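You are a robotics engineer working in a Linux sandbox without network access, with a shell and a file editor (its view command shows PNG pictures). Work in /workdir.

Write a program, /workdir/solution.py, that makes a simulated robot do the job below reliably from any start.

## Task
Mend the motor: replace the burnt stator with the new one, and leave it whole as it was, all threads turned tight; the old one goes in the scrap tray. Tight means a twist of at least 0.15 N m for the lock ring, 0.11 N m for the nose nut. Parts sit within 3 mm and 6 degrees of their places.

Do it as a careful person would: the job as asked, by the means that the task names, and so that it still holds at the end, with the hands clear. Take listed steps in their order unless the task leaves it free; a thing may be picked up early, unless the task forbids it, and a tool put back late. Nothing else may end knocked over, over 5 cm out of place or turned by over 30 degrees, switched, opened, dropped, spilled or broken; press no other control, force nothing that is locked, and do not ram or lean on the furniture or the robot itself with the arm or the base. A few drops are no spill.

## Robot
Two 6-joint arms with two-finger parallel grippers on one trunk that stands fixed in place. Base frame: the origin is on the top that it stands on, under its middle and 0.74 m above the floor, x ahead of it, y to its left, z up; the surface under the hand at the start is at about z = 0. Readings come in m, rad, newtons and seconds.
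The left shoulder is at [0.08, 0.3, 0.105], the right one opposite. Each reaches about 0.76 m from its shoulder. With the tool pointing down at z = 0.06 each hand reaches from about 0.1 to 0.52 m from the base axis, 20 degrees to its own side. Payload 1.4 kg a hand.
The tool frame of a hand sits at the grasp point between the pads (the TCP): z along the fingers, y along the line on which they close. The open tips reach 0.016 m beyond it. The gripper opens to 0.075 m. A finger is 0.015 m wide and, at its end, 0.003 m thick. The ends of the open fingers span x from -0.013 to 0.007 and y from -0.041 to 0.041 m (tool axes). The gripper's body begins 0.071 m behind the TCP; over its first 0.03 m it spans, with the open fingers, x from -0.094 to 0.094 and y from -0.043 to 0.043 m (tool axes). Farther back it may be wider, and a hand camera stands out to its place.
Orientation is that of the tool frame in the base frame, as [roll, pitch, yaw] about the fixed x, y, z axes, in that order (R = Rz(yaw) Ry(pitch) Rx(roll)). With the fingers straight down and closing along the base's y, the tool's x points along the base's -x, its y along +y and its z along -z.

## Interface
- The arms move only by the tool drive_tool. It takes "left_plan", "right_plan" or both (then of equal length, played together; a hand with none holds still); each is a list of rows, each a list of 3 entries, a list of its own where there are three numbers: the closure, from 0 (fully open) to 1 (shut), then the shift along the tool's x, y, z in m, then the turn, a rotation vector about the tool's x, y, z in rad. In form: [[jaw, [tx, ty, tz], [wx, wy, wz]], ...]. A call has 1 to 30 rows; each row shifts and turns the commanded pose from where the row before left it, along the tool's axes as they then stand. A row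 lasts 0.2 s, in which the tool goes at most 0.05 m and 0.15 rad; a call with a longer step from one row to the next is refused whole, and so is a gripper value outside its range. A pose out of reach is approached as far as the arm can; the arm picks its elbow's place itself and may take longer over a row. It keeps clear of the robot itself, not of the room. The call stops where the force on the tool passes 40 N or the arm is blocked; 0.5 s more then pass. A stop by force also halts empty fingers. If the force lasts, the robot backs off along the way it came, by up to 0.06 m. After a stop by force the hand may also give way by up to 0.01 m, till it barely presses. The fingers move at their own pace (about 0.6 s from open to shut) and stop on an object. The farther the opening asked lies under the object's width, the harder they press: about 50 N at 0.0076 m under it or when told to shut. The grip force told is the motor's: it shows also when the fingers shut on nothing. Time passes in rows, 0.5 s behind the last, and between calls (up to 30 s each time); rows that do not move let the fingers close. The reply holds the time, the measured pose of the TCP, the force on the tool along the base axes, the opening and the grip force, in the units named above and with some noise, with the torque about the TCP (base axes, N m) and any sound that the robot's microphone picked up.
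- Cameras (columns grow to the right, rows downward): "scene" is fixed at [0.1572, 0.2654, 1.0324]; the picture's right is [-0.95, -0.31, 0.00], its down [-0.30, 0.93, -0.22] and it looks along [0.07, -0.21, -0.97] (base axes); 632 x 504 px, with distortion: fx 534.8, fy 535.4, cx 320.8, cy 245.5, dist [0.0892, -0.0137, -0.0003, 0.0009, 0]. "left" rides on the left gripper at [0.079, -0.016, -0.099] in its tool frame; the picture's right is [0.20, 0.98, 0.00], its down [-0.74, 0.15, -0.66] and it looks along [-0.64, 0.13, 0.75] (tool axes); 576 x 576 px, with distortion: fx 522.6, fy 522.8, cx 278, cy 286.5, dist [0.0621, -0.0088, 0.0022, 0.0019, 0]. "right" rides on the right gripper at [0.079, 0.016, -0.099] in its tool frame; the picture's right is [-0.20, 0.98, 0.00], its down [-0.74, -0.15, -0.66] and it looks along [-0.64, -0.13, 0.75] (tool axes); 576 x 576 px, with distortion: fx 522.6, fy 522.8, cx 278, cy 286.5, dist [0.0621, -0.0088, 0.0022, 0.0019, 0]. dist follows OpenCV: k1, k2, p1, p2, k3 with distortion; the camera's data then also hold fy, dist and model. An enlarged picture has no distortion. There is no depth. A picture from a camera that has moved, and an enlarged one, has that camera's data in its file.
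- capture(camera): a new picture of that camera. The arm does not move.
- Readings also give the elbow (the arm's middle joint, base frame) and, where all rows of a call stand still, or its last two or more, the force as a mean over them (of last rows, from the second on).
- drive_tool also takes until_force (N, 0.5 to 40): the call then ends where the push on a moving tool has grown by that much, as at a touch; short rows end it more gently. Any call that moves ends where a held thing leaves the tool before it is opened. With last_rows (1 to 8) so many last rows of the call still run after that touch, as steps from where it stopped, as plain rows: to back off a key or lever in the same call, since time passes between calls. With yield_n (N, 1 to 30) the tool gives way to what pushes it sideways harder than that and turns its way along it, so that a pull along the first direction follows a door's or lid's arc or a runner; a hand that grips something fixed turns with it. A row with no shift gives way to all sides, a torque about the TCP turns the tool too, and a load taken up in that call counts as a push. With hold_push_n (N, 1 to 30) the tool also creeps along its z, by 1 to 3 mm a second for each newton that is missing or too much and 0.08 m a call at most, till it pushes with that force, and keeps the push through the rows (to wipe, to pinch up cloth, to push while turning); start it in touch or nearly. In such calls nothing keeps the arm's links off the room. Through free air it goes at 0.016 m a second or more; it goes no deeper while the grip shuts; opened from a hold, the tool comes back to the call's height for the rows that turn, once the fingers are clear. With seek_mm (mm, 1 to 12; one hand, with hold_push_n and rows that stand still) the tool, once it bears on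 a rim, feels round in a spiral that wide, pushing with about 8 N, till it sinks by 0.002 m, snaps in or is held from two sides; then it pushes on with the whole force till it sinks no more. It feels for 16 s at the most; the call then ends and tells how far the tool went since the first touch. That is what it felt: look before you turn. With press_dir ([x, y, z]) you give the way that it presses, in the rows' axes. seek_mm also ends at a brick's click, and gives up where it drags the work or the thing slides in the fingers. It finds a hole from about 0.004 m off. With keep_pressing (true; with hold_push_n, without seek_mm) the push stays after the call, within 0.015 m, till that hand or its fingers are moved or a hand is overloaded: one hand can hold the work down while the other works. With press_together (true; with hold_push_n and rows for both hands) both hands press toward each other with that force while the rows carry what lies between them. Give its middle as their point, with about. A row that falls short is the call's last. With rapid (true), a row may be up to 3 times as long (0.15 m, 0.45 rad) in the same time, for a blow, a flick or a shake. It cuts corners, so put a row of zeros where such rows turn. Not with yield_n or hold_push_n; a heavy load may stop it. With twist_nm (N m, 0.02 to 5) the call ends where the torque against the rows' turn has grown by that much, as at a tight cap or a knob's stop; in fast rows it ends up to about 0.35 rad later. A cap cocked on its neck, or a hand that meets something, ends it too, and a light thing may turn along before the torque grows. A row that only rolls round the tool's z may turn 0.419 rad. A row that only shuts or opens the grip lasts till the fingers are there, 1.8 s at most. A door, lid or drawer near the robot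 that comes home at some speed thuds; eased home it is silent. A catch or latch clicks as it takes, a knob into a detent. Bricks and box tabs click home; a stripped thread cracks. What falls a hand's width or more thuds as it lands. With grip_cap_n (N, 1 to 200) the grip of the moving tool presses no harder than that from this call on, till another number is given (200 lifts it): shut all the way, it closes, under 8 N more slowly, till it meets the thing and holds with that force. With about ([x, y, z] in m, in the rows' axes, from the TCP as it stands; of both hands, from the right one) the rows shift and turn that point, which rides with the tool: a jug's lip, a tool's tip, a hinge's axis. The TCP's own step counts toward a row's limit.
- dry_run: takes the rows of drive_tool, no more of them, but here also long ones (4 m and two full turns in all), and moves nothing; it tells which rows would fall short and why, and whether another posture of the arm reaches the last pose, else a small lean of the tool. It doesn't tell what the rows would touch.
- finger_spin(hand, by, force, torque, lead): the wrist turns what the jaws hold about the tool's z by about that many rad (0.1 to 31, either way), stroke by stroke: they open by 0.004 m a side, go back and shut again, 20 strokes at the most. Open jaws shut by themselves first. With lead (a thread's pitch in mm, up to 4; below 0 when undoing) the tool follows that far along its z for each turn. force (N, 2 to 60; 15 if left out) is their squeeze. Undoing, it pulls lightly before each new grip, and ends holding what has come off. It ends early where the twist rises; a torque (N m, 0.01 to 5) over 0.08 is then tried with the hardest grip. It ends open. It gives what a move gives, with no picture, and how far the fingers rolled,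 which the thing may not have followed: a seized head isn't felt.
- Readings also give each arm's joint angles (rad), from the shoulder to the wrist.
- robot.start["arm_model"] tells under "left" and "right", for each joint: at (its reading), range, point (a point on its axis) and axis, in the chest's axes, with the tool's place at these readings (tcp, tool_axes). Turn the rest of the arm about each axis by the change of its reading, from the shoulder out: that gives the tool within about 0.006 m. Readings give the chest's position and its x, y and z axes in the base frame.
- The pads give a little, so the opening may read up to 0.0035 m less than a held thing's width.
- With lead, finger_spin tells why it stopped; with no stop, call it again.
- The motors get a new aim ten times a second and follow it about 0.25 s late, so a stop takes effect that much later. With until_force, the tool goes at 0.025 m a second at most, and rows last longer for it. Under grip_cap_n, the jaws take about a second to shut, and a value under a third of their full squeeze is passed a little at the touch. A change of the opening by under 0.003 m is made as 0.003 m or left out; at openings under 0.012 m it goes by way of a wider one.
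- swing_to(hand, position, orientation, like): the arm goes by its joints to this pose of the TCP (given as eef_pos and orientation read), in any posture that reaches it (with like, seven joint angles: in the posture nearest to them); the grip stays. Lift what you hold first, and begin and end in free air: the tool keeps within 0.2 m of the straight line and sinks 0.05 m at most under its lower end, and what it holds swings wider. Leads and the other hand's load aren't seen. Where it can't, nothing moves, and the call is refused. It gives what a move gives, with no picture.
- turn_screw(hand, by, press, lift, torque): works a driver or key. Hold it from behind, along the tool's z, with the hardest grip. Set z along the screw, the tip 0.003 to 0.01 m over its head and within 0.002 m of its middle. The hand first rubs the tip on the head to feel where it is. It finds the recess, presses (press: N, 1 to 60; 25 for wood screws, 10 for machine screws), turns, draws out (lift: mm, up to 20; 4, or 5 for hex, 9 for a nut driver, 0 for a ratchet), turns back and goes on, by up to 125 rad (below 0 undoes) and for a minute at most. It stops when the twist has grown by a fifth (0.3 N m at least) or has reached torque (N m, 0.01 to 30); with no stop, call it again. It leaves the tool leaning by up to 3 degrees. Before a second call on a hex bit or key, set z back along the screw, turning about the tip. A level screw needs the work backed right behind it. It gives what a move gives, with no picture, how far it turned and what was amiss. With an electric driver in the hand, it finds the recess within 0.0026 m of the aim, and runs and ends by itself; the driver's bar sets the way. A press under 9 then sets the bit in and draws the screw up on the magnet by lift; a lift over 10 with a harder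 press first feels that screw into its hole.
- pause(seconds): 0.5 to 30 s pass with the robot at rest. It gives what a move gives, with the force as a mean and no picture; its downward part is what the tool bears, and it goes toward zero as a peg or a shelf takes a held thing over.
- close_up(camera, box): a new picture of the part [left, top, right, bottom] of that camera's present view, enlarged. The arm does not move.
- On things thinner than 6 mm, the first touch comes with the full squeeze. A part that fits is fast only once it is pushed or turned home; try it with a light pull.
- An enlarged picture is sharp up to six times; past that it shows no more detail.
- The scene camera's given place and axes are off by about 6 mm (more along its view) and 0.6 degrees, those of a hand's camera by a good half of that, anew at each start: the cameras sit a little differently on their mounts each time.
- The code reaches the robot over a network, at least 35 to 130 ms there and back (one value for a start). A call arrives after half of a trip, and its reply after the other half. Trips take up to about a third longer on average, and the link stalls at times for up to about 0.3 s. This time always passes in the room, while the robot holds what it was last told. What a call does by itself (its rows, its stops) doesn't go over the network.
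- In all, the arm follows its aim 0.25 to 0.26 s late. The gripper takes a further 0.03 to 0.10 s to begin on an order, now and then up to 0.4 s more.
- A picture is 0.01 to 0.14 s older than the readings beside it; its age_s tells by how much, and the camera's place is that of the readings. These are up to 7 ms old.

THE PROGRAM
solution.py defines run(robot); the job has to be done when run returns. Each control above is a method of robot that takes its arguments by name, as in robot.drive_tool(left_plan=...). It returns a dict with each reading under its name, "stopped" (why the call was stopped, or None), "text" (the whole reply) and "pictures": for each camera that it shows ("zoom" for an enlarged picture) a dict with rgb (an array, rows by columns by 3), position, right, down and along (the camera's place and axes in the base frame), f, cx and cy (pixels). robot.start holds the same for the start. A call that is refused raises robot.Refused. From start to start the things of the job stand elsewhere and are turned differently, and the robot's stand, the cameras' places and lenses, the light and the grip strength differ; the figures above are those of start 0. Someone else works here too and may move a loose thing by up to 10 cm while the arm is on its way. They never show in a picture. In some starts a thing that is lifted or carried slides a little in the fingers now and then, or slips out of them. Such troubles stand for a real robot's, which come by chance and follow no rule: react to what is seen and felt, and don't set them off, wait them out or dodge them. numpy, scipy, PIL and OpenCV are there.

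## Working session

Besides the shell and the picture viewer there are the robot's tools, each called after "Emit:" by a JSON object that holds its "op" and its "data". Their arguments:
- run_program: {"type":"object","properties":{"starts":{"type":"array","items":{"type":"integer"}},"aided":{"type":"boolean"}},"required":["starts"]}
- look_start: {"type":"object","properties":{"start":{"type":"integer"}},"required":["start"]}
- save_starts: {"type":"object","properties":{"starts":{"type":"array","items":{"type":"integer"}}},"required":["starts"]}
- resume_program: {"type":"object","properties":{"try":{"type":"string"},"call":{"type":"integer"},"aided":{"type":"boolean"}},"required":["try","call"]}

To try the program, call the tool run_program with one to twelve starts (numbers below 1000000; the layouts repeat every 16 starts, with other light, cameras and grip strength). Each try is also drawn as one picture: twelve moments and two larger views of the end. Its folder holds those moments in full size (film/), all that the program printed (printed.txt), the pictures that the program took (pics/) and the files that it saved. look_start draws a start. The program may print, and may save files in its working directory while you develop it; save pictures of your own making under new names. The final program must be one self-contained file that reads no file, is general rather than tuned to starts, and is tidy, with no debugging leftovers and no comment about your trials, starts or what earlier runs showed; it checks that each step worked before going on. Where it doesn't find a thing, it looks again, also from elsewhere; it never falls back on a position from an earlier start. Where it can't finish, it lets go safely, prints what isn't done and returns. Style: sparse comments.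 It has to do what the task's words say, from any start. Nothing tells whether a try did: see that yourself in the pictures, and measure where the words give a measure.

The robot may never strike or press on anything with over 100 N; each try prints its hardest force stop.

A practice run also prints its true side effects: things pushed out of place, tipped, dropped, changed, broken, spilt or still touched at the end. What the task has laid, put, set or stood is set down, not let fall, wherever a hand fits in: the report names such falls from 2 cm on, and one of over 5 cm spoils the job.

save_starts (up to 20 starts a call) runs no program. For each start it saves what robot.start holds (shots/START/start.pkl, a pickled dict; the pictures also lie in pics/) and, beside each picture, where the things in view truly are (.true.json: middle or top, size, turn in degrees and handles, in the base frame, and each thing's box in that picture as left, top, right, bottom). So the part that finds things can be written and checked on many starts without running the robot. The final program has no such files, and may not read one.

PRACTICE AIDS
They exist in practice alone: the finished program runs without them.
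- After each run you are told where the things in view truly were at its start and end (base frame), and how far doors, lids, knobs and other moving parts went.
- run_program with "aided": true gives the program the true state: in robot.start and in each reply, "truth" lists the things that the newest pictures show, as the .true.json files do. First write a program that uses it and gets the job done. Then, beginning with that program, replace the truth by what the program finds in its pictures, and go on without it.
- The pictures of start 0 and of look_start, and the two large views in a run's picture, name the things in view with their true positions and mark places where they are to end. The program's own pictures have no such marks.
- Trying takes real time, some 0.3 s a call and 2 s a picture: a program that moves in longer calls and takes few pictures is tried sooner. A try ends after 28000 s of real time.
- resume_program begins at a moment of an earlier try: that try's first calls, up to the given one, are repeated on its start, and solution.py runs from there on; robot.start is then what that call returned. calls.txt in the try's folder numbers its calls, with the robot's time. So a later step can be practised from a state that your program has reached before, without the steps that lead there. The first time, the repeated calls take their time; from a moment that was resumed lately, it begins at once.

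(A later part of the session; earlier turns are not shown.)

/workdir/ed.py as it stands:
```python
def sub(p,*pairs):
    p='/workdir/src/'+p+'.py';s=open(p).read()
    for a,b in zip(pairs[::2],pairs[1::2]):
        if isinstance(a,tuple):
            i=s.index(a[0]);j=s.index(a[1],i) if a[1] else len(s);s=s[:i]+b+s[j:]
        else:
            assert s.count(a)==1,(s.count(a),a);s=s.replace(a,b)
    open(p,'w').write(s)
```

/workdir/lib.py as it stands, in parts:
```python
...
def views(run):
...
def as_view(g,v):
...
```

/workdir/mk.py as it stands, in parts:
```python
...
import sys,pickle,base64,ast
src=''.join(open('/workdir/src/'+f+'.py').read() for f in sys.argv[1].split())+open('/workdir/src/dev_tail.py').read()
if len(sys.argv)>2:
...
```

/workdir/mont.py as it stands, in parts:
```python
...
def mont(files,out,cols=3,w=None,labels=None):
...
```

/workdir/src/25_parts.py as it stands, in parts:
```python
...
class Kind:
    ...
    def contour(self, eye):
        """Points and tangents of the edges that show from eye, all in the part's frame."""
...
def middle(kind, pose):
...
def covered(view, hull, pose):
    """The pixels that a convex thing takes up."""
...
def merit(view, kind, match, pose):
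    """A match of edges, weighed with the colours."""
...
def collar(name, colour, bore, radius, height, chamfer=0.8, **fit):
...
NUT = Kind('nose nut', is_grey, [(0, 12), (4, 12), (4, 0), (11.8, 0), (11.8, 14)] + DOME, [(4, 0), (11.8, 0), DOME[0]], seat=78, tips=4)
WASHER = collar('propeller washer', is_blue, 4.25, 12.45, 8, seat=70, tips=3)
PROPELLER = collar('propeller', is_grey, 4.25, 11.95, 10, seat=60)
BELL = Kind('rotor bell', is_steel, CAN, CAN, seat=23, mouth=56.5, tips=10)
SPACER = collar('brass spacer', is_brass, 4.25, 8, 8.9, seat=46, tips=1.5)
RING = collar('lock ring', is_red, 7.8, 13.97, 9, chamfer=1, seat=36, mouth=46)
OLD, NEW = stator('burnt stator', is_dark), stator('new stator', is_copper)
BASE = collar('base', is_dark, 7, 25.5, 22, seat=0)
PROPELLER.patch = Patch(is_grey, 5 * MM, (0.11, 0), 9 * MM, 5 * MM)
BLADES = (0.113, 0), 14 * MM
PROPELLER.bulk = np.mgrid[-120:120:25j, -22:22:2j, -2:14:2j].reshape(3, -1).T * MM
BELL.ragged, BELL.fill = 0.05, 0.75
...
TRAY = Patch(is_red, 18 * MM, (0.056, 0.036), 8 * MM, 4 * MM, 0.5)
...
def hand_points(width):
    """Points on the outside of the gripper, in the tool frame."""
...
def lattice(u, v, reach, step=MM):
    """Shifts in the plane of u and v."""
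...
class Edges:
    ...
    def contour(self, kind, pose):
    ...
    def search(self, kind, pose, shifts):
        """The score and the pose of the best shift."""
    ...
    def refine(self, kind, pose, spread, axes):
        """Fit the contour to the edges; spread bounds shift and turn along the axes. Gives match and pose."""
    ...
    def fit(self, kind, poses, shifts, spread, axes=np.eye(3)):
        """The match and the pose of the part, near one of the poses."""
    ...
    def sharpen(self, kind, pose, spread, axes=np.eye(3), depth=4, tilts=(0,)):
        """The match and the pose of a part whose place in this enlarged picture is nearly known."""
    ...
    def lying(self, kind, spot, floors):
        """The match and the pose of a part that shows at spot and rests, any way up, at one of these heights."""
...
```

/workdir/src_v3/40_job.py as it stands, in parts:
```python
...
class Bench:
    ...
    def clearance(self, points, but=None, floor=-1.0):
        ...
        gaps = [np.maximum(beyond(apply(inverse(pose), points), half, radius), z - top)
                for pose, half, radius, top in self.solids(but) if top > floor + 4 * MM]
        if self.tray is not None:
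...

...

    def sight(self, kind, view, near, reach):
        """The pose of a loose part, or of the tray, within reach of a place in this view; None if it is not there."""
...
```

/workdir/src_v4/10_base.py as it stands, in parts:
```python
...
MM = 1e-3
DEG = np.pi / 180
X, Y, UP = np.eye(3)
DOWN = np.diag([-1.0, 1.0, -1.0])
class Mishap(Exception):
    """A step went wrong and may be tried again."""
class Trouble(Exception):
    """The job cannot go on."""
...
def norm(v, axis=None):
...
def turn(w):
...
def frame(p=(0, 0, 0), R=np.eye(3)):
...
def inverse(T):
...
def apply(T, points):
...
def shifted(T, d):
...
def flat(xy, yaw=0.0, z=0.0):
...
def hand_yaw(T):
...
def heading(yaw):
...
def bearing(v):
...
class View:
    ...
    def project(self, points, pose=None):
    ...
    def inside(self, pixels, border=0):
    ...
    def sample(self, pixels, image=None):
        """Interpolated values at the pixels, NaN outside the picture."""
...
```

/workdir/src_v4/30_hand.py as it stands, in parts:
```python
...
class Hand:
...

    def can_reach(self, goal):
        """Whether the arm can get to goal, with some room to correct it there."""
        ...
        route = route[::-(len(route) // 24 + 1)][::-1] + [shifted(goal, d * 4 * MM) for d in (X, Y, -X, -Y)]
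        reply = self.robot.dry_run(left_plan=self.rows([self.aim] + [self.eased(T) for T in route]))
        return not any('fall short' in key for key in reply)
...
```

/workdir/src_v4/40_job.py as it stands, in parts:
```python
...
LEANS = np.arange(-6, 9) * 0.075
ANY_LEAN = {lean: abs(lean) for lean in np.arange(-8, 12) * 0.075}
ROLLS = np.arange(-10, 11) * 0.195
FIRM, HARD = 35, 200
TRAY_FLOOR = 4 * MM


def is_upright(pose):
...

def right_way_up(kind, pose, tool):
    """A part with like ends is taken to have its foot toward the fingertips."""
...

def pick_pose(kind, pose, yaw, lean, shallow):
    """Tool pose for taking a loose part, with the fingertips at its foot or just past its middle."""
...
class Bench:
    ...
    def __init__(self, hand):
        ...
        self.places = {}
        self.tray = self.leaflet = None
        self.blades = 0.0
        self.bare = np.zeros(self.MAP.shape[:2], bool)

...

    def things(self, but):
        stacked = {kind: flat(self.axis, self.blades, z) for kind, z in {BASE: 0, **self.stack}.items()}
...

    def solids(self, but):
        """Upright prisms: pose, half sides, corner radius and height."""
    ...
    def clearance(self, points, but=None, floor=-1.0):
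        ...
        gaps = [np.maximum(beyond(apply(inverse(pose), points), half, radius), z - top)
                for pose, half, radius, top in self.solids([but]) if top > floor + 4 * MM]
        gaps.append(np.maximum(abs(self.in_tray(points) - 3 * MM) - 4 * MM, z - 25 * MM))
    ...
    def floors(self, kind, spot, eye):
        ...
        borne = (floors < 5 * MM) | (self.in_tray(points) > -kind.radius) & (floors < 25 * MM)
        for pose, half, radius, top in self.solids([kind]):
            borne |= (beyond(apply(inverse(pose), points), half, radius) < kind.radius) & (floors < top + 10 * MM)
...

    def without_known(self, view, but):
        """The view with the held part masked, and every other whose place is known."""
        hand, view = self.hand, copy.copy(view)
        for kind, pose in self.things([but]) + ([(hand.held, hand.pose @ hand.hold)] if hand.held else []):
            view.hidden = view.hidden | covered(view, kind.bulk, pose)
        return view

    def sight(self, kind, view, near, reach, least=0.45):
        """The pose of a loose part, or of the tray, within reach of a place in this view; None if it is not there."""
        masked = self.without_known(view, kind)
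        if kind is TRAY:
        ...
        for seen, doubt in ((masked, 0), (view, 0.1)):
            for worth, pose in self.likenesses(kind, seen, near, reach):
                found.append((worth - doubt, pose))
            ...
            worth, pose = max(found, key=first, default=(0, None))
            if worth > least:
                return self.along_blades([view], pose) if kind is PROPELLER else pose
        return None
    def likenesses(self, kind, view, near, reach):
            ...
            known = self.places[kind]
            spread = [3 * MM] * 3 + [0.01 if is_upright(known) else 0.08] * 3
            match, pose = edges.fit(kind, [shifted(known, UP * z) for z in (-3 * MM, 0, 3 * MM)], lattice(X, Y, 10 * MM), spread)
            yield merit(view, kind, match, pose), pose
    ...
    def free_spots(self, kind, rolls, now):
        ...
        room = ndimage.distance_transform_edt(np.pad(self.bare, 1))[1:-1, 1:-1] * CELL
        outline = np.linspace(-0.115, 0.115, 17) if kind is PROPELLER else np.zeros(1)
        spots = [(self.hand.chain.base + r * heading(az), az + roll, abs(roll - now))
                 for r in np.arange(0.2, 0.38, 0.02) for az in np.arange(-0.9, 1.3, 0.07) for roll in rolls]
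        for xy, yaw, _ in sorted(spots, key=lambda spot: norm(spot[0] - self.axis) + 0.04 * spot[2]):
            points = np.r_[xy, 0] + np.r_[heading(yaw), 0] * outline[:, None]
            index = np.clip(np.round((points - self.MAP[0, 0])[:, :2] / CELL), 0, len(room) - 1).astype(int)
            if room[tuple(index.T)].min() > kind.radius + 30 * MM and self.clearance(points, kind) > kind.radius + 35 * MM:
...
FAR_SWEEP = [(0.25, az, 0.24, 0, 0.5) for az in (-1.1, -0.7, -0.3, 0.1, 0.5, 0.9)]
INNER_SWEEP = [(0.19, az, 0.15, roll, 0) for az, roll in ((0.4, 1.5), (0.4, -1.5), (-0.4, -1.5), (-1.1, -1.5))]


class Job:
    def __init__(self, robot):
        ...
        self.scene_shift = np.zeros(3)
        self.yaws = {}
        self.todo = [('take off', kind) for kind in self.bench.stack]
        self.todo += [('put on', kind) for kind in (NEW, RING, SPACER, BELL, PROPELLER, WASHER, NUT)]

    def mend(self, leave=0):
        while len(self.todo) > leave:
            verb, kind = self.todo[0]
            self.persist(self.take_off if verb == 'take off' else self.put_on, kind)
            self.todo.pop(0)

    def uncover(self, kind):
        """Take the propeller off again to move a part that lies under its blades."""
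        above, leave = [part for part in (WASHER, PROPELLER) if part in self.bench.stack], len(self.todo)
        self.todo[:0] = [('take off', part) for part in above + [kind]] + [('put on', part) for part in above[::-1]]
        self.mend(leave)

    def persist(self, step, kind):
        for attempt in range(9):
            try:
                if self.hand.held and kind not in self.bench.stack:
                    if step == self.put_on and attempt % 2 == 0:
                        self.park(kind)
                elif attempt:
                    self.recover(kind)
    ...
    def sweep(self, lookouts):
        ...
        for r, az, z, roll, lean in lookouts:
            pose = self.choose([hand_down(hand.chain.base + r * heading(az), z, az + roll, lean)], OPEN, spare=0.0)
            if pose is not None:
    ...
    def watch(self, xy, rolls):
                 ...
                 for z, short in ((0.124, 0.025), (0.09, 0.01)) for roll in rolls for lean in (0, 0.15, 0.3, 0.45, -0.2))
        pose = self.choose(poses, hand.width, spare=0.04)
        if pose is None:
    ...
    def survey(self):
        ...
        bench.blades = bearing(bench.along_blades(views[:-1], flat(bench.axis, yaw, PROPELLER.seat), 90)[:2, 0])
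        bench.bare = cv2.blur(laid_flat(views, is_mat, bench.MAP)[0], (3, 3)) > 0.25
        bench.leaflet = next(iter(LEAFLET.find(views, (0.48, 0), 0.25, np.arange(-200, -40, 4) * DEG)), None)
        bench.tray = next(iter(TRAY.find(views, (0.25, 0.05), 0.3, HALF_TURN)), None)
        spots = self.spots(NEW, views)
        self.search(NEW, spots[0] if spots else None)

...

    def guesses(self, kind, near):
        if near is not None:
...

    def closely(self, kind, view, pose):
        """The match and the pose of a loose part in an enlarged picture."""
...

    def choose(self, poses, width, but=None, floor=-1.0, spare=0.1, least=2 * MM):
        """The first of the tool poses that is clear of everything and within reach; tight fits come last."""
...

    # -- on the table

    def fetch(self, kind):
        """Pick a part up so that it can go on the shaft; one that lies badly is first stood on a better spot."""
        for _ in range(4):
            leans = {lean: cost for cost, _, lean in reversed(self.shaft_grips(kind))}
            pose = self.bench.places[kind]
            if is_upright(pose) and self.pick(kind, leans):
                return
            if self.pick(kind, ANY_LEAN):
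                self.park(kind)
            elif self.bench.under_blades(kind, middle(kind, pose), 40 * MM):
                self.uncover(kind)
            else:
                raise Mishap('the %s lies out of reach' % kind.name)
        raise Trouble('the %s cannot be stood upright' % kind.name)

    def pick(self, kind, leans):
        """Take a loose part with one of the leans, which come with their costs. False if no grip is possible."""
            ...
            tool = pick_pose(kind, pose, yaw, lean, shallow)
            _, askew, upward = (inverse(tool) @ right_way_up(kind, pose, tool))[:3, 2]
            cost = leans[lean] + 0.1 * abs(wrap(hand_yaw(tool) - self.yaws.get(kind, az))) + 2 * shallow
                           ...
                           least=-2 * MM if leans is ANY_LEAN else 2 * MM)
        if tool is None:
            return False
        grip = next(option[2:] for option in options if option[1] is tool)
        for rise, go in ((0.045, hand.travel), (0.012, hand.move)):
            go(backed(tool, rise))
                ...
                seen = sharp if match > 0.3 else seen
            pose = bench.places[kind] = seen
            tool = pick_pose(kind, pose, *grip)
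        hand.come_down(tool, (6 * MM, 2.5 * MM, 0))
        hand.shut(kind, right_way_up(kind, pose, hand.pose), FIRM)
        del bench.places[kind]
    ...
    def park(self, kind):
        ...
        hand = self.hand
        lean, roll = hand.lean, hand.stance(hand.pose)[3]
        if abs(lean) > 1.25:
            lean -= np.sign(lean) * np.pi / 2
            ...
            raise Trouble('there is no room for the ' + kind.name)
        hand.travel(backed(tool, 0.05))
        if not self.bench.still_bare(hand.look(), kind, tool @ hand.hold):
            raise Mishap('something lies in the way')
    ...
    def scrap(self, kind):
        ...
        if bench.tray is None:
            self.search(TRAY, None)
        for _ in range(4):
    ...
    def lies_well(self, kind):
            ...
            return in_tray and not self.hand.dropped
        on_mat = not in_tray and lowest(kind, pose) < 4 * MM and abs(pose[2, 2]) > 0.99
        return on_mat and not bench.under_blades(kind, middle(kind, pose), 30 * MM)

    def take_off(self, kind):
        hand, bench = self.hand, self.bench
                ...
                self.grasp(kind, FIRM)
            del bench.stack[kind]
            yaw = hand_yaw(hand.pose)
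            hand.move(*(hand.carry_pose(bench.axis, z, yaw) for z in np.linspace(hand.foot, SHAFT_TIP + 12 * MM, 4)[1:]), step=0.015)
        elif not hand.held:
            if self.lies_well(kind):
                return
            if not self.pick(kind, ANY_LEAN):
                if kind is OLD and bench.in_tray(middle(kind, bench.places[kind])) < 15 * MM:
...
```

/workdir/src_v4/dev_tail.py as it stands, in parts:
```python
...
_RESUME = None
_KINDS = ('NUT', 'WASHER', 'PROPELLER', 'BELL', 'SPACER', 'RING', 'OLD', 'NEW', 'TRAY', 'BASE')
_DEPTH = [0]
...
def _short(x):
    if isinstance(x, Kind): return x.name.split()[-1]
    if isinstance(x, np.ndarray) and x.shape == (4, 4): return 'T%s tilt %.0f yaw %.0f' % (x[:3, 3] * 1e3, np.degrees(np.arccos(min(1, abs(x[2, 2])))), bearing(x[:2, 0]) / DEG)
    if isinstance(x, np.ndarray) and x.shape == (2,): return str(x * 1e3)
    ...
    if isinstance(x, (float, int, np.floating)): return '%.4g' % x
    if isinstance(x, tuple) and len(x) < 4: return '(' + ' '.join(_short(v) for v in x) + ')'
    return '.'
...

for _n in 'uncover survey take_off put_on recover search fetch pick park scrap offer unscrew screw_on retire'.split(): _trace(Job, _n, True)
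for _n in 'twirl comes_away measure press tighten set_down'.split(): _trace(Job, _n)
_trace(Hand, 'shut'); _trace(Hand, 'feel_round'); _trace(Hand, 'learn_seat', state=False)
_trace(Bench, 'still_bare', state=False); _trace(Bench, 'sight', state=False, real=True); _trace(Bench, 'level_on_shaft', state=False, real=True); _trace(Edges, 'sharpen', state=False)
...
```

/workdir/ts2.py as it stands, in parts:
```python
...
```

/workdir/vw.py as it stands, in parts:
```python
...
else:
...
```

```bash
cd /workdir; python3 - <<'E'
from ed import sub
sub('25_parts',
"def lowest(kind, pose):",'''def upside_down(kind, pose):
    return pose @ frame(UP * kind.height, DOWN)


def lowest(kind, pose):''',
("    def search(self, kind, pose, shifts):","    def refine("),'''    def scores(self, kind, pose, shifts):
        """The share of the contour that lies on edges, for each shift."""
        view = self.view
        points, _, across = (v[::2] for v in self.contour(kind, pose))
        pixels = view.project(apply(pose, points) + shifts[:, None])
        x, y = np.clip(np.round(pixels), 0, view.size - 1).astype(int).transpose(2, 0, 1)
        shows = view.inside(pixels) & ~view.hidden[y, x]
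        bins = np.round(bearing(across.T) / np.pi * self.BINS).astype(int) % self.BINS
        return (self.maps[bins, y, x] * shows).sum(1) / np.maximum(shows.sum(1), 0.7 * len(points))

''',
'''        rough = sorted((self.search(kind, pose, shifts) for pose in poses), key=first, reverse=True)
        return max((self.refine(kind, pose, np.array(spread), axes) for _, pose in rough[:3]), key=first)
''','''        rough = best_shifts(((pose, self.scores(kind, pose, shifts)) for pose in poses), shifts, 3)
        return max((self.refine(kind, pose, np.array(spread), axes) for pose in rough), key=first)
''',
"class Edges:",'''def best_shifts(scored, shifts, count):
    """The best few of the poses, which come with a score for each shift, shifted to their best."""
    rough = [(scores.max(), shifted(pose, shifts[scores.argmax()])) for pose, scores in scored]
    return [pose for _, pose in sorted(rough, key=first, reverse=True)[:count]]


def resting(kind, R, eye, spot, floor):
    """The pose of a part that is turned by R, rests at this height and has its middle in line with eye and spot."""
    pose = frame(R=R) @ frame(UP * -kind.height / 2)
    return shifted(pose, eye + (spot - eye) * (floor - lowest(kind, pose) - eye[2]) / (spot - eye)[2])


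class Edges:''',
("    def lying(self, kind, spot, floors):",None),'''    def lying(self, kind, spot, floors):
        """The match and the pose of a part that shows at spot and rests, any way up, at one of these heights."""
        poses = [resting(kind, spot[:3, :3], self.view.pose[:3, 3], spot[:3, 3], floor) for floor in floors]
        spread = [3 * MM] * 3 + [0.01] * 3
        match, pose = self.fit(kind, poses, lattice(X, Y, 25 * MM if kind in (PROPELLER, BELL) else 10 * MM), spread)
        if kind is BELL:
            # Its outline is the same either way up, but only the open cup fits the edges of an open cup.
            cup = self.fit(kind, [upside_down(kind, pose)], lattice(X, Y, 3 * MM), spread)
            match, pose = cup if cup[0] + 0.2 > match else (match, pose)
        if match + kind.ragged > (0.6 if kind is PROPELLER else 0.75):
            return match, pose
        tilts = (0.3, 0.6, 1.0) * int(floors[-1] > 5 * MM) + (np.pi / 2,)
        (tilted,), fallen = tumbled([self], kind, spot, floors[1:], tilts, 0.2, 6 * MM + kind.height / 5)
        return (tilted, fallen) if tilted > 1.15 * match else (match, pose)


def tumbled(edges, kind, spot, floors, tilts, step, reach):
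    """Matches in all the views, and the pose, of a part that the first shows at spot with one of the tilts."""
    eye, near = edges[0].view.pose[:3, 3], lattice(X, Y, reach)
    rises = (spot[:3, 3] - eye) / (spot[2, 3] - eye[2]) * floors[:, None]
    shifts = (near + rises[:, None]).reshape(-1, 3)
    poses = [resting(kind, turn(np.r_[heading(yaw), 0] * tilt) @ spot[:3, :3], eye, spot[:3, 3], 0)
             for tilt in tilts for yaw in np.arange(0, 2 * np.pi * np.sin(tilt) + 1e-6, step) / max(np.sin(tilt), 1e-6)]
    scored = ((pose, sum(e.scores(kind, pose, shifts).reshape(len(floors), -1).max(1) for e in edges)) for pose in poses)
    fits = [[e.fit(kind, [pose], near, [3 * MM] * 3 + [0.07] * 3) for e in edges] for pose in best_shifts(scored, rises, 8)]
    best = max(fits, key=lambda fit: sum(map(first, fit)))
    return sorted(map(first, best), reverse=True), max(best, key=first)[1]
''')
E
cat > tmp/q4.py <<'E'
import sys;sys.path.insert(0,'/workdir')
from z1 import *
import time
ims=[]
TILTS=np.r_[np.arange(0,1.9,np.pi/16),np.pi]
for a in sys.argv[1:]:
    r,ns=a.split(':');V={v['n']:v for v in views(r)};vs=[V[int(n)] for n in ns.split(',')]
    k=K[vs[0]['name']];t=vs[0]['truth'][k.name];W=[as_view(g,v) for v in vs];E=[Edges(w) for w in W]
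    spot=frame(np.array(t['centre']));fl=np.arange(-4,25,4)*MM
    m,p=E[0].lying(k,spot,fl);t0=time.time()
    ms,q=tumbled(E,k,frame(middle(k,p)),fl,TILTS,0.16,4*MM)
    print(a,t['centre'],t['tilt'],'single %.2f'%m,middle(k,p)*1e3,p[:3,2],'multi',np.array(ms),middle(k,q)*1e3,q[:3,2],'%.1fs'%(time.time()-t0))
    for w in W:
        c=w.project(middle(k,q)).astype(int);im=np.pad(draw(w,k,q,3),((300,300),(300,300),(0,0)));h=int(k.radius*12000)+40;ims.append(im[300+c[1]*3-h:300+c[1]*3+h,300+c[0]*3-h:300+c[0]*3+h])
mont(ims,'tmp/m.png',6,260)
E
python3 vw.py 028_start45 | tr ' ' '\n' | awk -F: '$1>645' | grep watch | head -0; grep 'sight(bell . \[3[01].\.. 4[34]' runs/028_start45/say.txt | cut -c1-60 | tail -5; OMP_NUM_THREADS=1 python3 tmp/q4.py 028_start46:316,320,435 028_start46:435,629,512 028_start57:221,236,329 028_start57:229,329,236 028_start45:649,653
```

```text
#653 t813   sight(bell . [309.  434.7] 0.12 0.68) -> None  {
#805 t1132   sight(bell . [309.  434.7] 0.12 0.58) -> None  
#964 t1512   sight(bell . [309.  434.7] 0.12 0.45) -> None  
028_start46:316,320,435 [0.395, 0.192, 0.019] 88 single 0.83 [393.42 188.88  17.18] [-0.04 -1.    0.05] multi [0.64 0.61 0.58] [394.74 188.65  15.29] [-0.2  -0.02  0.98] 3.2s
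028_start46:435,629,512 [0.395, 0.192, 0.019] 88 single 0.58 [396.67 188.84  21.14] [-0. -0.  1.] multi [0.73 0.61 0.6 ] [394.06 189.31  29.75] [-0.24 -0.01  0.97] 3.1s
028_start57:221,236,329 [0.307, 0.395, 0.007] 90 single 0.96 [306.24 391.72   6.94] [ 0.23 -0.97 -0.02] multi [0.97 0.83 0.77] [308.74 392.47   3.15] [-0.23  0.97  0.02] 3.8s
028_start57:229,329,236 [0.307, 0.395, 0.007] 90 single 0.83 [307.79 391.79   6.33] [ 0.22 -0.98  0.02] multi [0.93 0.83 0.8 ] [308.1  392.73   4.77] [ 0.26 -0.96 -0.1 ] 3.9s
028_start45:649,653 [0.311, 0.438, 0.027] 90 single 0.84 [308.9  442.25  27.38] [-0.6  0.8 -0. ] multi [0.88 0.83] [309.11 443.37  26.9 ] [-0.61  0.79  0.02] 5.1s
```

View /workdir/tmp/m.png

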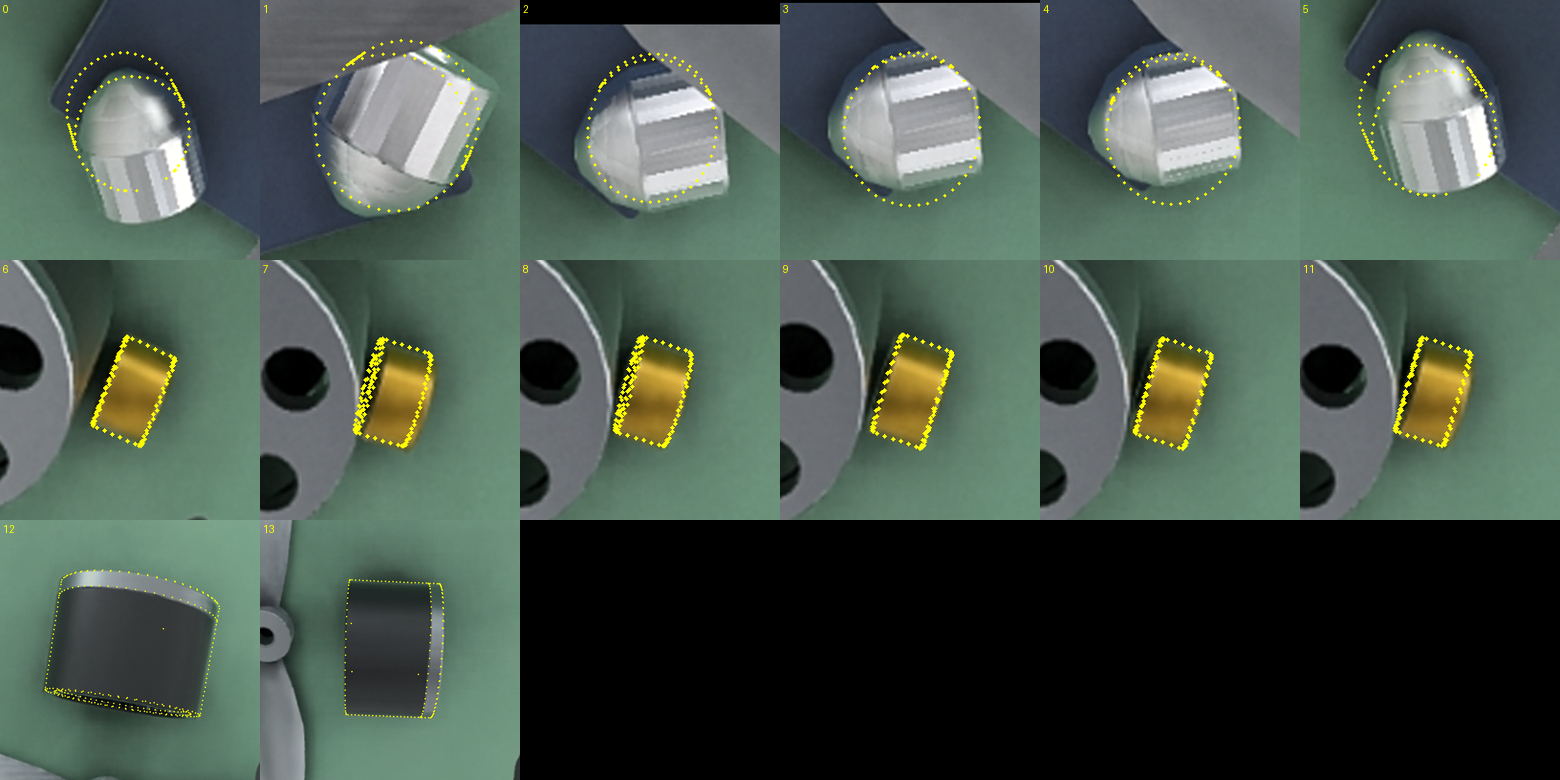

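```bash
cd /workdir; cat > tmp/q5.py <<'E'
import sys;sys.path.insert(0,'/workdir')
from z1 import *
ims=[]
V={v['n']:v for v in views('028_start46')}
for n in (317,436,1024):
    v=V[n];w=as_view(g,v);e=Edges(w)
    P=frame([.3935,.189,.017],turn(X*np.pi/2*.98))@frame(UP*-NUT.height/2)
    P=shifted(P,middle(NUT,v['part'])-middle(NUT,P))
    m,p=e.sharpen(NUT,P,[2*MM]*3+[.05]*3,depth=8);print(m,middle(NUT,p)*1e3,p[:3,2]);ims.append(draw(w,NUT,p))
mont(ims,'tmp/m.png',3,576)
P=frame([.3935,.189,.017],turn(X*np.pi/2*.98))@frame(UP*-NUT.height/2)
for n in (316,320,435,512,629):
    e=Edges(as_view(g,V[n]));print(n,e.scores(NUT,P,lattice(X,Y,4*MM)).max(),e.fit(NUT,[P],lattice(X,Y,4*MM),[3*MM]*3+[.07]*3)[0])
E
OMP_NUM_THREADS=1 python3 tmp/q5.py
```

```text
0.53289014 [393.32 187.5   19.95] [ 0.03 -1.    0.02]
0.36007527 [401.64 187.44   1.31] [-0.01 -1.    0.02]
0.42444265 [395.3  187.2   18.34] [ 0.03 -1.    0.03]
316 0.8062939453125 0.81197053
320 0.6456062861851284 0.53008604
435 0.6333186756480824 0.6472705
512 0.8476470184326171 0.86709994
629 0.6745035988943917 0.59940773
```

View /workdir/tmp/m.png

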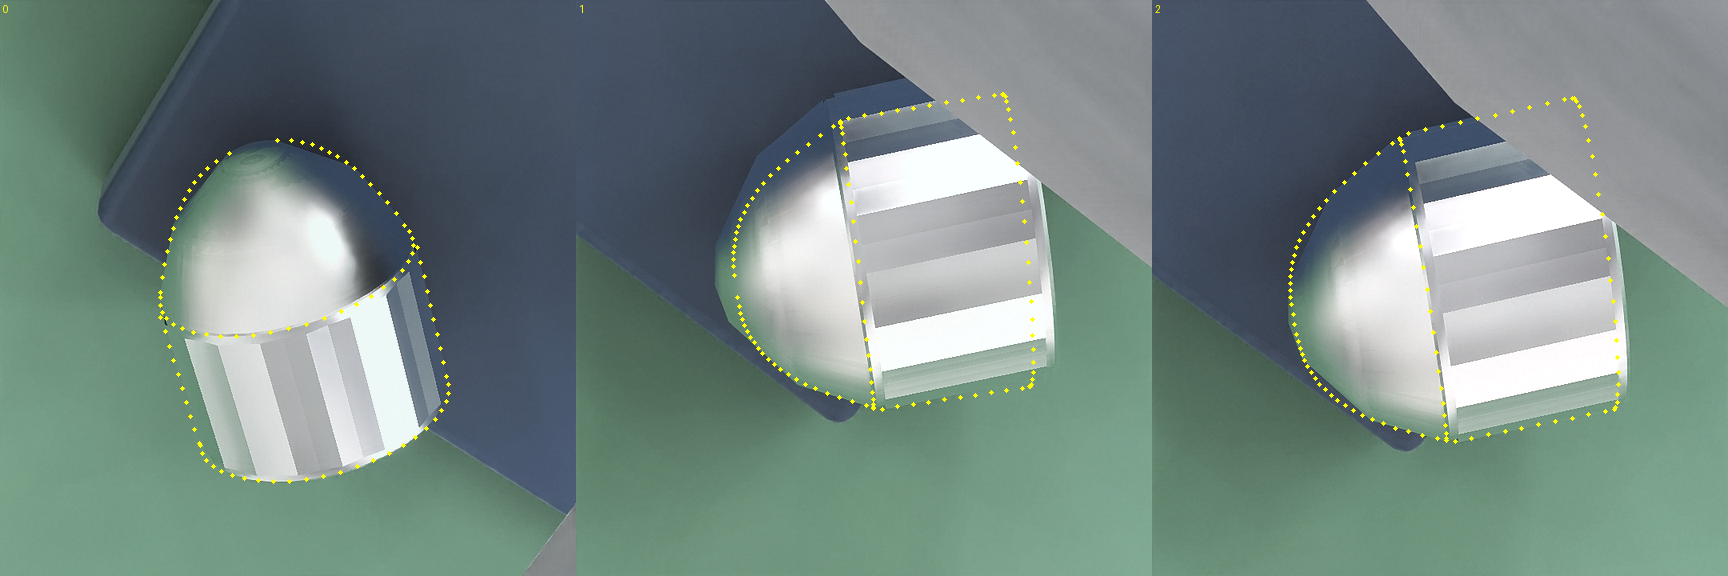

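```bash
cd /workdir; python3 - <<'E'
from ed import sub
sub('25_parts',
("        if match + kind.ragged > (0.6 if kind is PROPELLER else 0.75):",None),'''        worth = merit(self.view, kind, match, pose)
        if worth > (0.6 if kind is PROPELLER else 0.75):
            return worth, pose
        tilts = (0.3, 0.6, 1.0) * int(floors[-1] > 5 * MM) + (np.pi / 2,)
        (tilted,), fallen = tumbled([self], kind, spot, floors[1:], tilts, 0.2, 6 * MM + kind.height / 5)
        return (tilted, fallen) if tilted > worth + 0.08 else (worth, pose)


def tumbled(edges, kind, spot, floors, tilts, step, reach):
    """Merits in all the views, best first, and the pose of a part that the first shows at spot with one of the tilts."""
    eye, near = edges[0].view.pose[:3, 3], lattice(X, Y, reach)
    rises = (spot[:3, 3] - eye) / (spot[2, 3] - eye[2]) * floors[:, None]
    shifts, found = (near + rises[:, None]).reshape(-1, 3), []
    for tilt in tilts:
        yaws = np.linspace(0, 2 * np.pi, int(2 * np.pi * np.sin(tilt) / step) + 1, endpoint=False)
        poses = (resting(kind, turn(np.r_[heading(yaw), 0] * tilt) @ spot[:3, :3], eye, spot[:3, 3], 0) for yaw in yaws)
        scored = ((pose, sum(e.scores(kind, pose, shifts).reshape(len(floors), -1).max(1) for e in edges)) for pose in poses)
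        for rough in best_shifts(scored, rises, 4 if tilt == np.pi / 2 else 2):
            fits = [e.fit(kind, [rough], near, [3 * MM] * 3 + [0.07] * 3) for e in edges]
            merits = [merit(e.view, kind, *fit) for e, fit in zip(edges, fits)]
            # A part rests on an end or on its side more often than askew.
            found.append((np.mean(merits) - 0.1 * min(abs(np.sin(2 * tilt)), 0.5), sorted(merits)[::-1], fits[np.argmax(merits)][1]))
    return max(found, key=first)[1:]
''','"""The match and the pose of a part that shows at spot and rests','"""The merit and the pose of a part that shows at spot and rests')
sub('40_job','''                match, pose = edges.lying(kind, spot, self.floors(kind, spot[:3, 3], view.pose[:3, 3]))
                yield merit(view, kind, match, pose), pose
''','''                yield edges.lying(kind, spot, self.floors(kind, spot[:3, 3], view.pose[:3, 3]))
''')
E
OMP_NUM_THREADS=1 python3 tmp/q4.py 028_start46:316,320,435 028_start46:435,629,512 028_start46:320,435,629 028_start57:221,236,329 028_start57:229,329,236 028_start45:649,653 028_start51:223,548,546
```

```text
028_start46:316,320,435 [0.395, 0.192, 0.019] 88 single 0.71 [393.39 189.15  16.95] [ 0.14 -0.99  0.01] multi [0.8  0.33 0.3 ] [393.46 188.99  16.49] [-0.04 -0.98  0.19] 4.6s
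028_start46:435,629,512 [0.395, 0.192, 0.019] 88 single 0.45 [394.54 189.11  26.5 ] [-0.19  0.22  0.96] multi [0.84 0.36 0.34] [393.48 188.3   19.26] [ 0.05 -1.    0.01] 4.1s
028_start46:320,435,629 [0.395, 0.192, 0.019] 88 single 0.37 [396.02 186.13   8.92] [-0.98 -0.2  -0.04] multi [0.48 0.39 0.37] [394.89 189.99  25.54] [0.   0.18 0.98] 4.3s
028_start57:221,236,329 [0.307, 0.395, 0.007] 90 single 0.96 [306.22 391.68   7.02] [ 0.23 -0.97 -0.02] multi [0.97 0.82 0.76] [307.91 392.26   3.58] [ 0.23 -0.97 -0.03] 5.9s
028_start57:229,329,236 [0.307, 0.395, 0.007] 90 single 0.84 [307.8  391.8    6.31] [ 0.22 -0.98  0.02] multi [0.86 0.81 0.74] [309.08 392.37   3.35] [ 0.19 -0.98  0.02] 5.5s
028_start45:649,653 [0.311, 0.438, 0.027] 90 single 0.78 [308.72 442.51  27.1 ] [-0.6   0.8   0.01] multi [0.9  0.87] [309.17 443.26  26.92] [-0.61  0.79  0.01] 5.2s
028_start51:223,548,546 [0.236, 0.36, 0.018] 180 single 0.83 [236.71 364.    13.69] [-0.02  0.01 -1.  ] multi [0.82 0.79 0.78] [236.68 364.04  13.73] [-0.02  0.02 -1.  ] 8.3s
```

```bash
cd /workdir; python3 - <<'E'
import pickle
for r,ns in (('028_start57',(231,232)),('028_start45',(458,459)),('028_start46',(1936,))):
    L=pickle.load(open('runs/%s/log.pkl'%r,'rb'))
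    for n,name,kw,rep in L:
        if n in ns:
            print(r,n,name,len(kw.get('left_plan',[])),rep.get('clock'),[l[:330] for l in rep['text'].split('\n') if 'reach' in l or 'short' in l or 'left_joint' in l])
print(L[0][3]['arm_model']['left']['range'])
E
```

```text
028_start57 231 dry_run 21 None ['every row is in reach']
028_start57 232 drive_tool 16 316.9 ['left_joint angles: [-0.792, 0.047, 0.0, 1.782, 1.531, 0.979, -2.019]', 'left hand out of reach, approached as far as the arm can: row 14 (row 14: joint 4, 6 at its end (1 is at the shoulder); short by 0.003 m and 0.07 rad)']
028_start45 458 dry_run 17 None ['every row is in reach']
028_start45 459 drive_tool 17 579.5 ['left_joint angles: [-0.284, -0.929, 0.0, 2.48, 0.89, 1.854, 0.291]', "left hand out of reach, approached as far as the arm can: row 16 (row 16: the arm would meet the robot's body; short by 0.016 m and 0.0 rad)"]
028_start46 1936 drive_tool 7 2597.4 ['left_joint angles: [0.567, -0.675, 0.0, 2.515, 0.658, 1.518, -0.017]', "left hand out of reach, approached as far as the arm can: row 7 (row 7: the arm would meet the robot's body; short by 0.01 m and 0.0 rad)"]
[[-2.58309, 3.01942], [-1.53589, 2.05949], [0.0, 0.0], [0.03491, 3.05433], [-1.53589, 1.53589], [0.03491, 3.10669], [-2.05949, 2.05949]]
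```

```bash
cd /workdir; python3 - <<'E'
from ed import sub
sub('25_parts',
"BASE = collar('base', is_dark, 7, 25.5, 22, seat=0)\n","""BASE = collar('base', is_dark, 7, 25.5, 22, seat=0)
PLUG = collar('plug', is_grey, 1, 15, 18, seat=0)
WIRES = collar('wires', is_dark, 1, 12, 17, seat=0)
""",
"[3 * MM] * 3 + [0.07] * 3) for e in edges]","[3 * MM] * 3 + [0.07 if 0 < tilt < np.pi else 0.01] * 3) for e in edges]",
"def upside_down(kind, pose):",'''def spine(kind, pose):
    """The middle of a part; for the propeller, points all along its blades."""
    return apply(pose, UP * kind.height / 2 + X * (np.linspace(-0.115, 0.115, 17)[:, None] if kind is PROPELLER else [[0]]))


def upside_down(kind, pose):''')
sub('30_hand',
("    def can_reach(self, goal):","        reply = self.robot.dry_run"),'''    def can_reach(self, goal, rise):
        """Whether the arm can come down on goal from this height, with some room to correct it there."""
        route = self.route(backed(goal, rise))
        route = route[::-(len(route) // 24 + 1)][::-1] + [shifted(goal, d * 4 * MM) for d in (X, Y, -X, -Y)]
''')
sub('40_job',
"ANY_LEAN = {lean: abs(lean) for lean in np.arange(-8, 12) * 0.075}","ANY_LEAN = {lean: abs(lean) for lean in np.arange(-9, 12) * 0.075}",
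"TRAY_FLOOR = 4 * MM\n","TRAY_FLOOR = 4 * MM\nAPPROACH = 45 * MM\n",
("def right_way_up(kind, pose, tool):","def pick_pose"),"",
'''        self.tray = self.leaflet = None
        self.blades = 0.0
''','''        self.either_way = {WASHER, PROPELLER, SPACER, RING, OLD, NEW}
        self.tray = self.leaflet = None
        self.blades, self.wiring = 0.0, -1
''',
("    def things(self, but):","    def solids("),'''    def fixtures(self):
        return [(kind, self.hand.motor @ frame(X * x * self.wiring)) for kind, x in ((PLUG, 62 * MM), (WIRES, 39 * MM))]

    def things(self, but):
        stacked = {kind: flat(self.axis, self.blades, z) for kind, z in {BASE: 0, **self.stack}.items()}
        return self.fixtures() + [(kind, pose) for kind, pose in {**self.places, **stacked}.items() if kind is not but]

    def note(self, kind, pose):
        """Record where a loose part lies. If its ends look alike but differ, it is still the same way up."""
        tracked = kind.two_way and kind not in self.either_way and kind in self.places
        self.places[kind] = upside_down(kind, pose) if tracked and pose[:3, 2] @ self.places[kind][:3, 2] < 0 else pose
        return self.places[kind]

    def as_gripped(self, kind, pose, tool):
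        """A part that fits either way up is taken to have its foot toward the fingertips."""
        return upside_down(kind, pose) if kind in self.either_way and pose[:3, 2] @ tool[:3, 2] > 0 else pose

''',
"in self.solids([but]) if top","in self.solids(but) if top",
"in self.solids([kind]):","in self.solids(kind):",
("    def without_known(self, view, but):","    def sight("),'''    def without_known(self, view, but):
        """The view with the held part masked, and every other thing whose place is known."""
        hand = self.hand
        return masked(view, self.things(but) + ([(hand.held, hand.pose @ hand.hold)] if hand.held else []))

''',
("        masked = self.without_known(view, kind)","            for worth, pose in self.likenesses"),'''        clean = self.without_known(view, kind)
        if kind is TRAY:
            return next(iter(TRAY.find([clean], near, reach, HALF_TURN)), None)
        found = []
        # A part that lies on another one shows only in the whole view, where a stranger is sooner taken for it.
        for seen, doubt in ((clean, 0), (masked(view, self.fixtures()), 0.1)):
''',
"def sight(self, kind, view, near, reach, least=0.45):","def sight(self, kind, view, near, reach):",
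"            if worth > least:\n","            if worth > 0.45:\n",
"            spread = [3 * MM] * 3 + [0.01 if is_upright(known) else 0.08] * 3\n","            spread = [3 * MM] * 3 + [0.01 if is_upright(known) else 0.05] * 3\n",
"            yield merit(view, kind, match, pose), pose\n","            yield merit(view, kind, match, pose) + (0 if is_upright(known) else 0.15), pose\n",
("        outline = np.linspace(-0.115","        spots = [("),"",
"            points = np.r_[xy, 0] + np.r_[heading(yaw), 0] * outline[:, None]\n","            points = spine(kind, flat(xy, yaw)) * [1, 1, 0]\n",
"def pick_pose(",'''def masked(view, things):
    view = copy.copy(view)
    for kind, pose in things:
        view.hidden = view.hidden | covered(view, kind.bulk, pose)
    return view


def pick_pose(''',
("        self.yaws = {}\n","    def persist("),'''        self.yaws = {}
        self.misses = 0
        self.todo = [('take off', kind) for kind in self.bench.stack]
        self.todo += [('lay out', kind) for kind in self.bench.stack if kind is not OLD]
        self.todo += [('put on', kind) for kind in (NEW, RING, SPACER, BELL, PROPELLER, WASHER, NUT)]

    def mend(self, leave=0):
        while len(self.todo) > leave:
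            verb, kind = self.todo[0]
            self.persist(self.put_on if verb == 'put on' else self.take_off, kind)
            self.todo.pop(0)

    def make_room(self, kind):
        """Move what keeps the fingers from a part: its neighbours, or the propeller's blades over it."""
        bench, leave = self.bench, len(self.todo)
        hidden = kind not in bench.places or bench.under_blades(kind, middle(kind, bench.places[kind]), 40 * MM)
        above = [part for part in (WASHER, PROPELLER) if hidden and part in bench.stack]
        loose = [part for part in bench.places if part not in (kind, OLD)] + [kind]
        self.todo[:0] = [*(('take off', part) for part in above), *(('lay out', part) for part in loose),
                         *(('put on', part) for part in above[::-1])]
        self.mend(leave)

''',
"        for attempt in range(9):","        for attempt in range(12):",
"        bench.bare = cv2.blur(",'''        plug = cells(8 * MM) + [60 * MM, 0, 15 * MM]
        bench.wiring = min((-1, 1), key=lambda side: laid_flat(views[:-1], is_navy, apply(hand.motor, plug * [side, 1, 1]))[0].sum())
        bench.bare = cv2.blur(''',
"        spots = self.spots(NEW, views)\n        self.search(NEW, spots[0] if spots else None)","        self.search(NEW, next(iter(self.spots(NEW, views)), None))",
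("    def guesses(self, kind, near):","    def closely("),'''    def guesses(self, kind, near, mask):
        if near is not None:
            yield near
        for view in itertools.chain([None], self.sweep(NEAR_SWEEP + FAR_SWEEP + INNER_SWEEP), [None]):
            view = view or self.scene()
            yield from self.spots(kind, [self.bench.without_known(view, kind) if mask else masked(view, self.bench.fixtures())])

    def search(self, kind, near=None):
        """Look for a loose part or the tray until it is seen from above. One that the blades may hide has to wait."""
        bench = self.bench
        may_hide = kind in (WASHER, NUT) and PROPELLER in bench.stack
        for least, rolls, mask in SEARCHES[:1 if may_hide else None]:
            tried = []
            for guess in self.guesses(kind, near, mask):
                if all(norm(guess - xy) > 15 * MM for xy in tried):
                    tried.append(guess)
                    if self.look_for(kind, guess, rolls, least):
                        return
        bench.places.pop(kind, None)
        if not may_hide:
            raise Trouble('the %s cannot be found' % ('scrap tray' if kind is TRAY else kind.name))

    def look_for(self, kind, guess, rolls, least):
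        bench = self.bench
        view = self.watch(guess, rolls)
        pose = view and bench.sight(kind, view, guess, 0.12)
        if pose is None:
            return False
        if kind is TRAY:
            bench.tray = pose
            return True
        self.yaws[kind] = hand_yaw(self.hand.pose)
        if not is_upright(pose) or self.closely(kind, view, pose)[0] + kind.ragged < 0.62:
            merits, pose = self.study(kind, view, pose)
            if merits[0] < least or merits[:2][-1] < least - 0.2:
                return False
        bench.note(kind, pose)
        return True

    def study(self, kind, view, pose):
        """The merits and the pose of a part that may have tumbled, from views on several sides."""
        bench, centre = self.bench, middle(kind, pose)
        views = [view] + [self.watch(centre[:2], rolls) for rolls in ((-1.5, -0.8), (0, 0.4, -0.4), (1.5, 0.8))]
        pairs = [(view, bench.without_known(view, kind)) for view in views if view]
        on_another = all(clean.sample(clean.project(centre[None]), clean.hidden)[0] for _, clean in pairs)
        tilts = np.arange(4 if kind is PROPELLER else 9 if kind.two_way else 11) * np.pi / 16
        merits, pose = tumbled([Edges(pair[not on_another]) for pair in pairs], kind, flat(centre, bearing(pose[:2, 0]), centre[2]),
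                               bench.floors(kind, centre, view.pose[:3, 3]), [*tilts] + [np.pi] * (kind is BELL), 0.16, 5 * MM)
        return merits, bench.along_blades([view for view, _ in pairs], pose) if kind is PROPELLER else pose

''',
"INNER_SWEEP = [(0.19, az, 0.15, roll, 0) for az, roll in ((0.4, 1.5), (0.4, -1.5), (-0.4, -1.5), (-1.1, -1.5))]\n",
"""INNER_SWEEP = [(0.19, az, 0.15, roll, 0) for az, roll in ((0.4, 1.5), (0.4, -1.5), (-0.4, -1.5), (-1.1, -1.5))]
SEARCHES = [(0.68, (0, 0.8, -0.8, 1.5, -1.5), True), (0.62, (1.5, 0.8, -0.8), False), (0.5, (-1.5, -0.8, 0.8), True)]
""",
("    def choose(self, poses","    # -- on the table"),'''    def choose(self, poses, width, but=None, floor=-1.0, rise=APPROACH, least=2 * MM):
        """The first of the tool poses that is clear of everything and within reach; tight fits come last."""
        hand, points, tight = self.hand, hand_points(width), []

        def reachable(pose):
            return hand.margin(pose) > (0.1 if rise else 0.02) and hand.can_reach(pose, rise)

        for pose in poses:
            at = apply(pose, points)
            body = at[points[:, 2] < -0.06]
            room = self.bench.clearance(np.vstack([at, body + (backed(pose, rise) - pose)[:3, 3]]), but, floor)
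            room = min(room, 2 * body[:, 2].min() - 2 * MM)
            if least < room <= 12 * MM:
                tight.append((-room, pose))
            elif room > 12 * MM and reachable(pose):
                return pose
        return next((pose for _, pose in sorted(tight, key=first) if reachable(pose)), None)

''',
"lean)], OPEN, spare=0.0)","lean)], OPEN, rise=0)",
"hand.width, spare=0.04)","hand.width, rise=0)",
("        for _ in range(4):\n            leans = {lean","    def pick("),'''        leans = {lean: cost for cost, _, lean in reversed(self.shaft_grips(kind))}
        for _ in range(5):
            pose = self.bench.places.get(kind)
            if pose is not None and is_upright(pose) and self.pick(kind, leans):
                return
            if pose is None or not self.pick(kind, ANY_LEAN):
                self.make_room(kind)
                raise Mishap('the %s lies out of reach' % kind.name)
            self.park(kind)
        raise Mishap('the %s cannot be stood upright' % kind.name)

''',
"(inverse(tool) @ right_way_up(kind, pose, tool))","(inverse(tool) @ bench.as_gripped(kind, pose, tool))",
"((0.045, hand.travel), (0.012, hand.move))","((APPROACH, hand.travel), (0.012, hand.move))",
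"            pose = bench.places[kind] = seen\n","            pose = bench.note(kind, seen)\n",
"hand.shut(kind, right_way_up(kind, pose, hand.pose), FIRM)","hand.shut(kind, bench.as_gripped(kind, pose, hand.pose), FIRM)",
("        lean, roll = hand.lean, hand.stance(hand.pose)[3]\n","        if tool is None:\n            raise Trouble('there is no room"),'''        lean = next(lean for lean in hand.lean - np.sign(hand.lean) * np.arange(3) * np.pi / 2 if abs(lean) < 1.2)
        rolls = (-1.5, 1.5) if abs(hand.lean) > 0.65 else ROLLS[::2]
        poses = (self.rest_pose(xy, 0, yaw, np.clip(lean, -most, most))
                 for most in (0.8, 0.73, 0.65, 0.5) for xy, yaw in self.bench.free_spots(kind, rolls, hand.stance(hand.pose)[3]))
        tool = self.choose(poses, opening(kind))
''',
"        hand.travel(backed(tool, 0.05))\n        if not self.bench.still_bare","        hand.travel(backed(tool, APPROACH))\n        if not self.bench.still_bare",
"            hand.travel(backed(tool, 0.05))\n            tray =","            hand.travel(backed(tool, APPROACH))\n            tray =",
"            self.search(TRAY, None)","            self.search(TRAY)",
"        bench.places[kind] = seen\n\n    # -- on the shaft","        bench.note(kind, seen)\n\n    # -- on the shaft",
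("        on_mat = not in_tray and","    def take_off("),'''        on_mat = not in_tray and lowest(kind, pose) < 4 * MM and is_upright(pose)
        free = bench.clearance(spine(kind, pose), kind) > kind.radius + 20 * MM
        return on_mat and free and not bench.under_blades(kind, middle(kind, pose), 30 * MM)

''',
"            if self.lies_well(kind):\n                return\n            if not self.pick",'''            if kind not in bench.places and PROPELLER not in bench.stack:
                self.search(kind)
            if kind not in bench.places or self.lies_well(kind):
                return
            if not self.pick''',
"                del bench.stack[kind]\n                raise Mishap('the thread of",'''                del bench.stack[kind]
                self.misses += 1
                if kind.two_way and self.misses % 2 == 0:
                    # The ring looks the same from both ends, but its thread takes only one way up.
                    bench.either_way.discard(kind)
                    hand.hold = upside_down(kind, hand.hold)
                raise Mishap('the thread of''',
)
sub('dev_tail',"'uncover survey","'make_room survey","'TRAY', 'BASE')","'TRAY', 'BASE', 'PLUG', 'WIRES')",
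"for _n in 'twirl comes_away measure press tighten set_down'.split(): _trace(Job, _n)","for _n in 'twirl comes_away measure press tighten set_down'.split(): _trace(Job, _n)\n_trace(Job, 'study', state=False, real=True)",
"    if isinstance(x, tuple) and len(x) < 4:","    if isinstance(x, (tuple, list)) and len(x) < 5:",
"'T%s tilt %.0f yaw %.0f' % (x[:3, 3] * 1e3, np.degrees(np.arccos(min(1, abs(x[2, 2])))), bearing(x[:2, 0]) / DEG)","'T%s tilt %.0f yaw %.0f' % (x[:3, 3] * 1e3, np.degrees(np.arccos(np.clip(x[2, 2], -1, 1))), bearing(x[:2, 0 if abs(x[2, 2]) > 0.9 else 2]) / DEG)")
E
grep -n "right_way_up\|uncover\|spare=" src/[1-4]*.py
```

```text
src/40_job.py:97:    def under_blades(self, kind, point, spare=5 * MM):
```

```bash
cd /workdir; (OMP_NUM_THREADS=1 timeout 550 python3 ts.py tmp/tsa.pkl 024_start16 024_start33 024_start1 028_start32 028_start55 & OMP_NUM_THREADS=1 timeout 550 python3 ts.py tmp/tsb.pkl 024_start23 024_start37 024_start41 028_start45 028_start51; wait); python3 ts2.py | cut -c1-260
```

```text
brass spacer 32 median 0.87 tilted [] worst 024s1:423/pi=0.77 024s1:212/se=0.77 028s51:514/wa=0.81 028s51:518/pi=0.82 024s1:421/pi=0.83 028s32:462/pi=0.85
burnt stator 12 median 0.90 tilted [('028_start51', 317), ('028_start51', 321), ('028_start51', 323)] worst 028s51:317/wa=0.00 028s51:321/pi=0.00 028s51:323/pi=0.00 024s1:288/se=0.86 024s41:288/se=0.87 028s45:277/se=0.89
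lock ring 36 median 0.87 tilted [('028_start51', 396), ('028_start51', 400), ('028_start51', 402)] worst 028s32:263/se=0.00 028s51:396/wa=0.00 028s51:400/pi=0.00 028s51:402/pi=0.00 024s41:333/pi=0.27 024s16:326/pi=0.29
new stator 28 median 0.88 tilted [] worst 024s1:292/pi=0.00 024s41:292/pi=0.00 024s41:302/pi=0.00 024s1:298/wa=0.78 024s1:302/pi=0.82 024s41:298/wa=0.83
nose nut 20 median 0.90 tilted [] worst 024s37:137/se=0.77 028s32:610/pi=0.81 024s37:525/pi=0.81 024s37:523/pi=0.85 024s1:137/se=0.85 028s51:138/se=0.85
propeller 23 median 0.80 tilted [] worst 028s32:166/wa=0.00 028s55:215/wa=0.00 024s41:477/pi=0.73 024s1:173/se=0.77 024s37:473/pi=0.77 028s32:540/pi=0.77
propeller washer 23 median 0.89 tilted [] worst 028s45:150/wa=0.83 024s1:155/se=0.84 024s37:498/pi=0.84 024s37:155/se=0.84 028s32:580/wa=0.86 028s32:150/wa=0.86
rotor bell 35 median 0.83 tilted [] worst 028s45:463/wa=0.00 028s45:467/pi=0.00 028s45:469/pi=0.00 028s45:503/se=0.00 028s45:506/pi=0.00 028s51:546/pi=0.00
```

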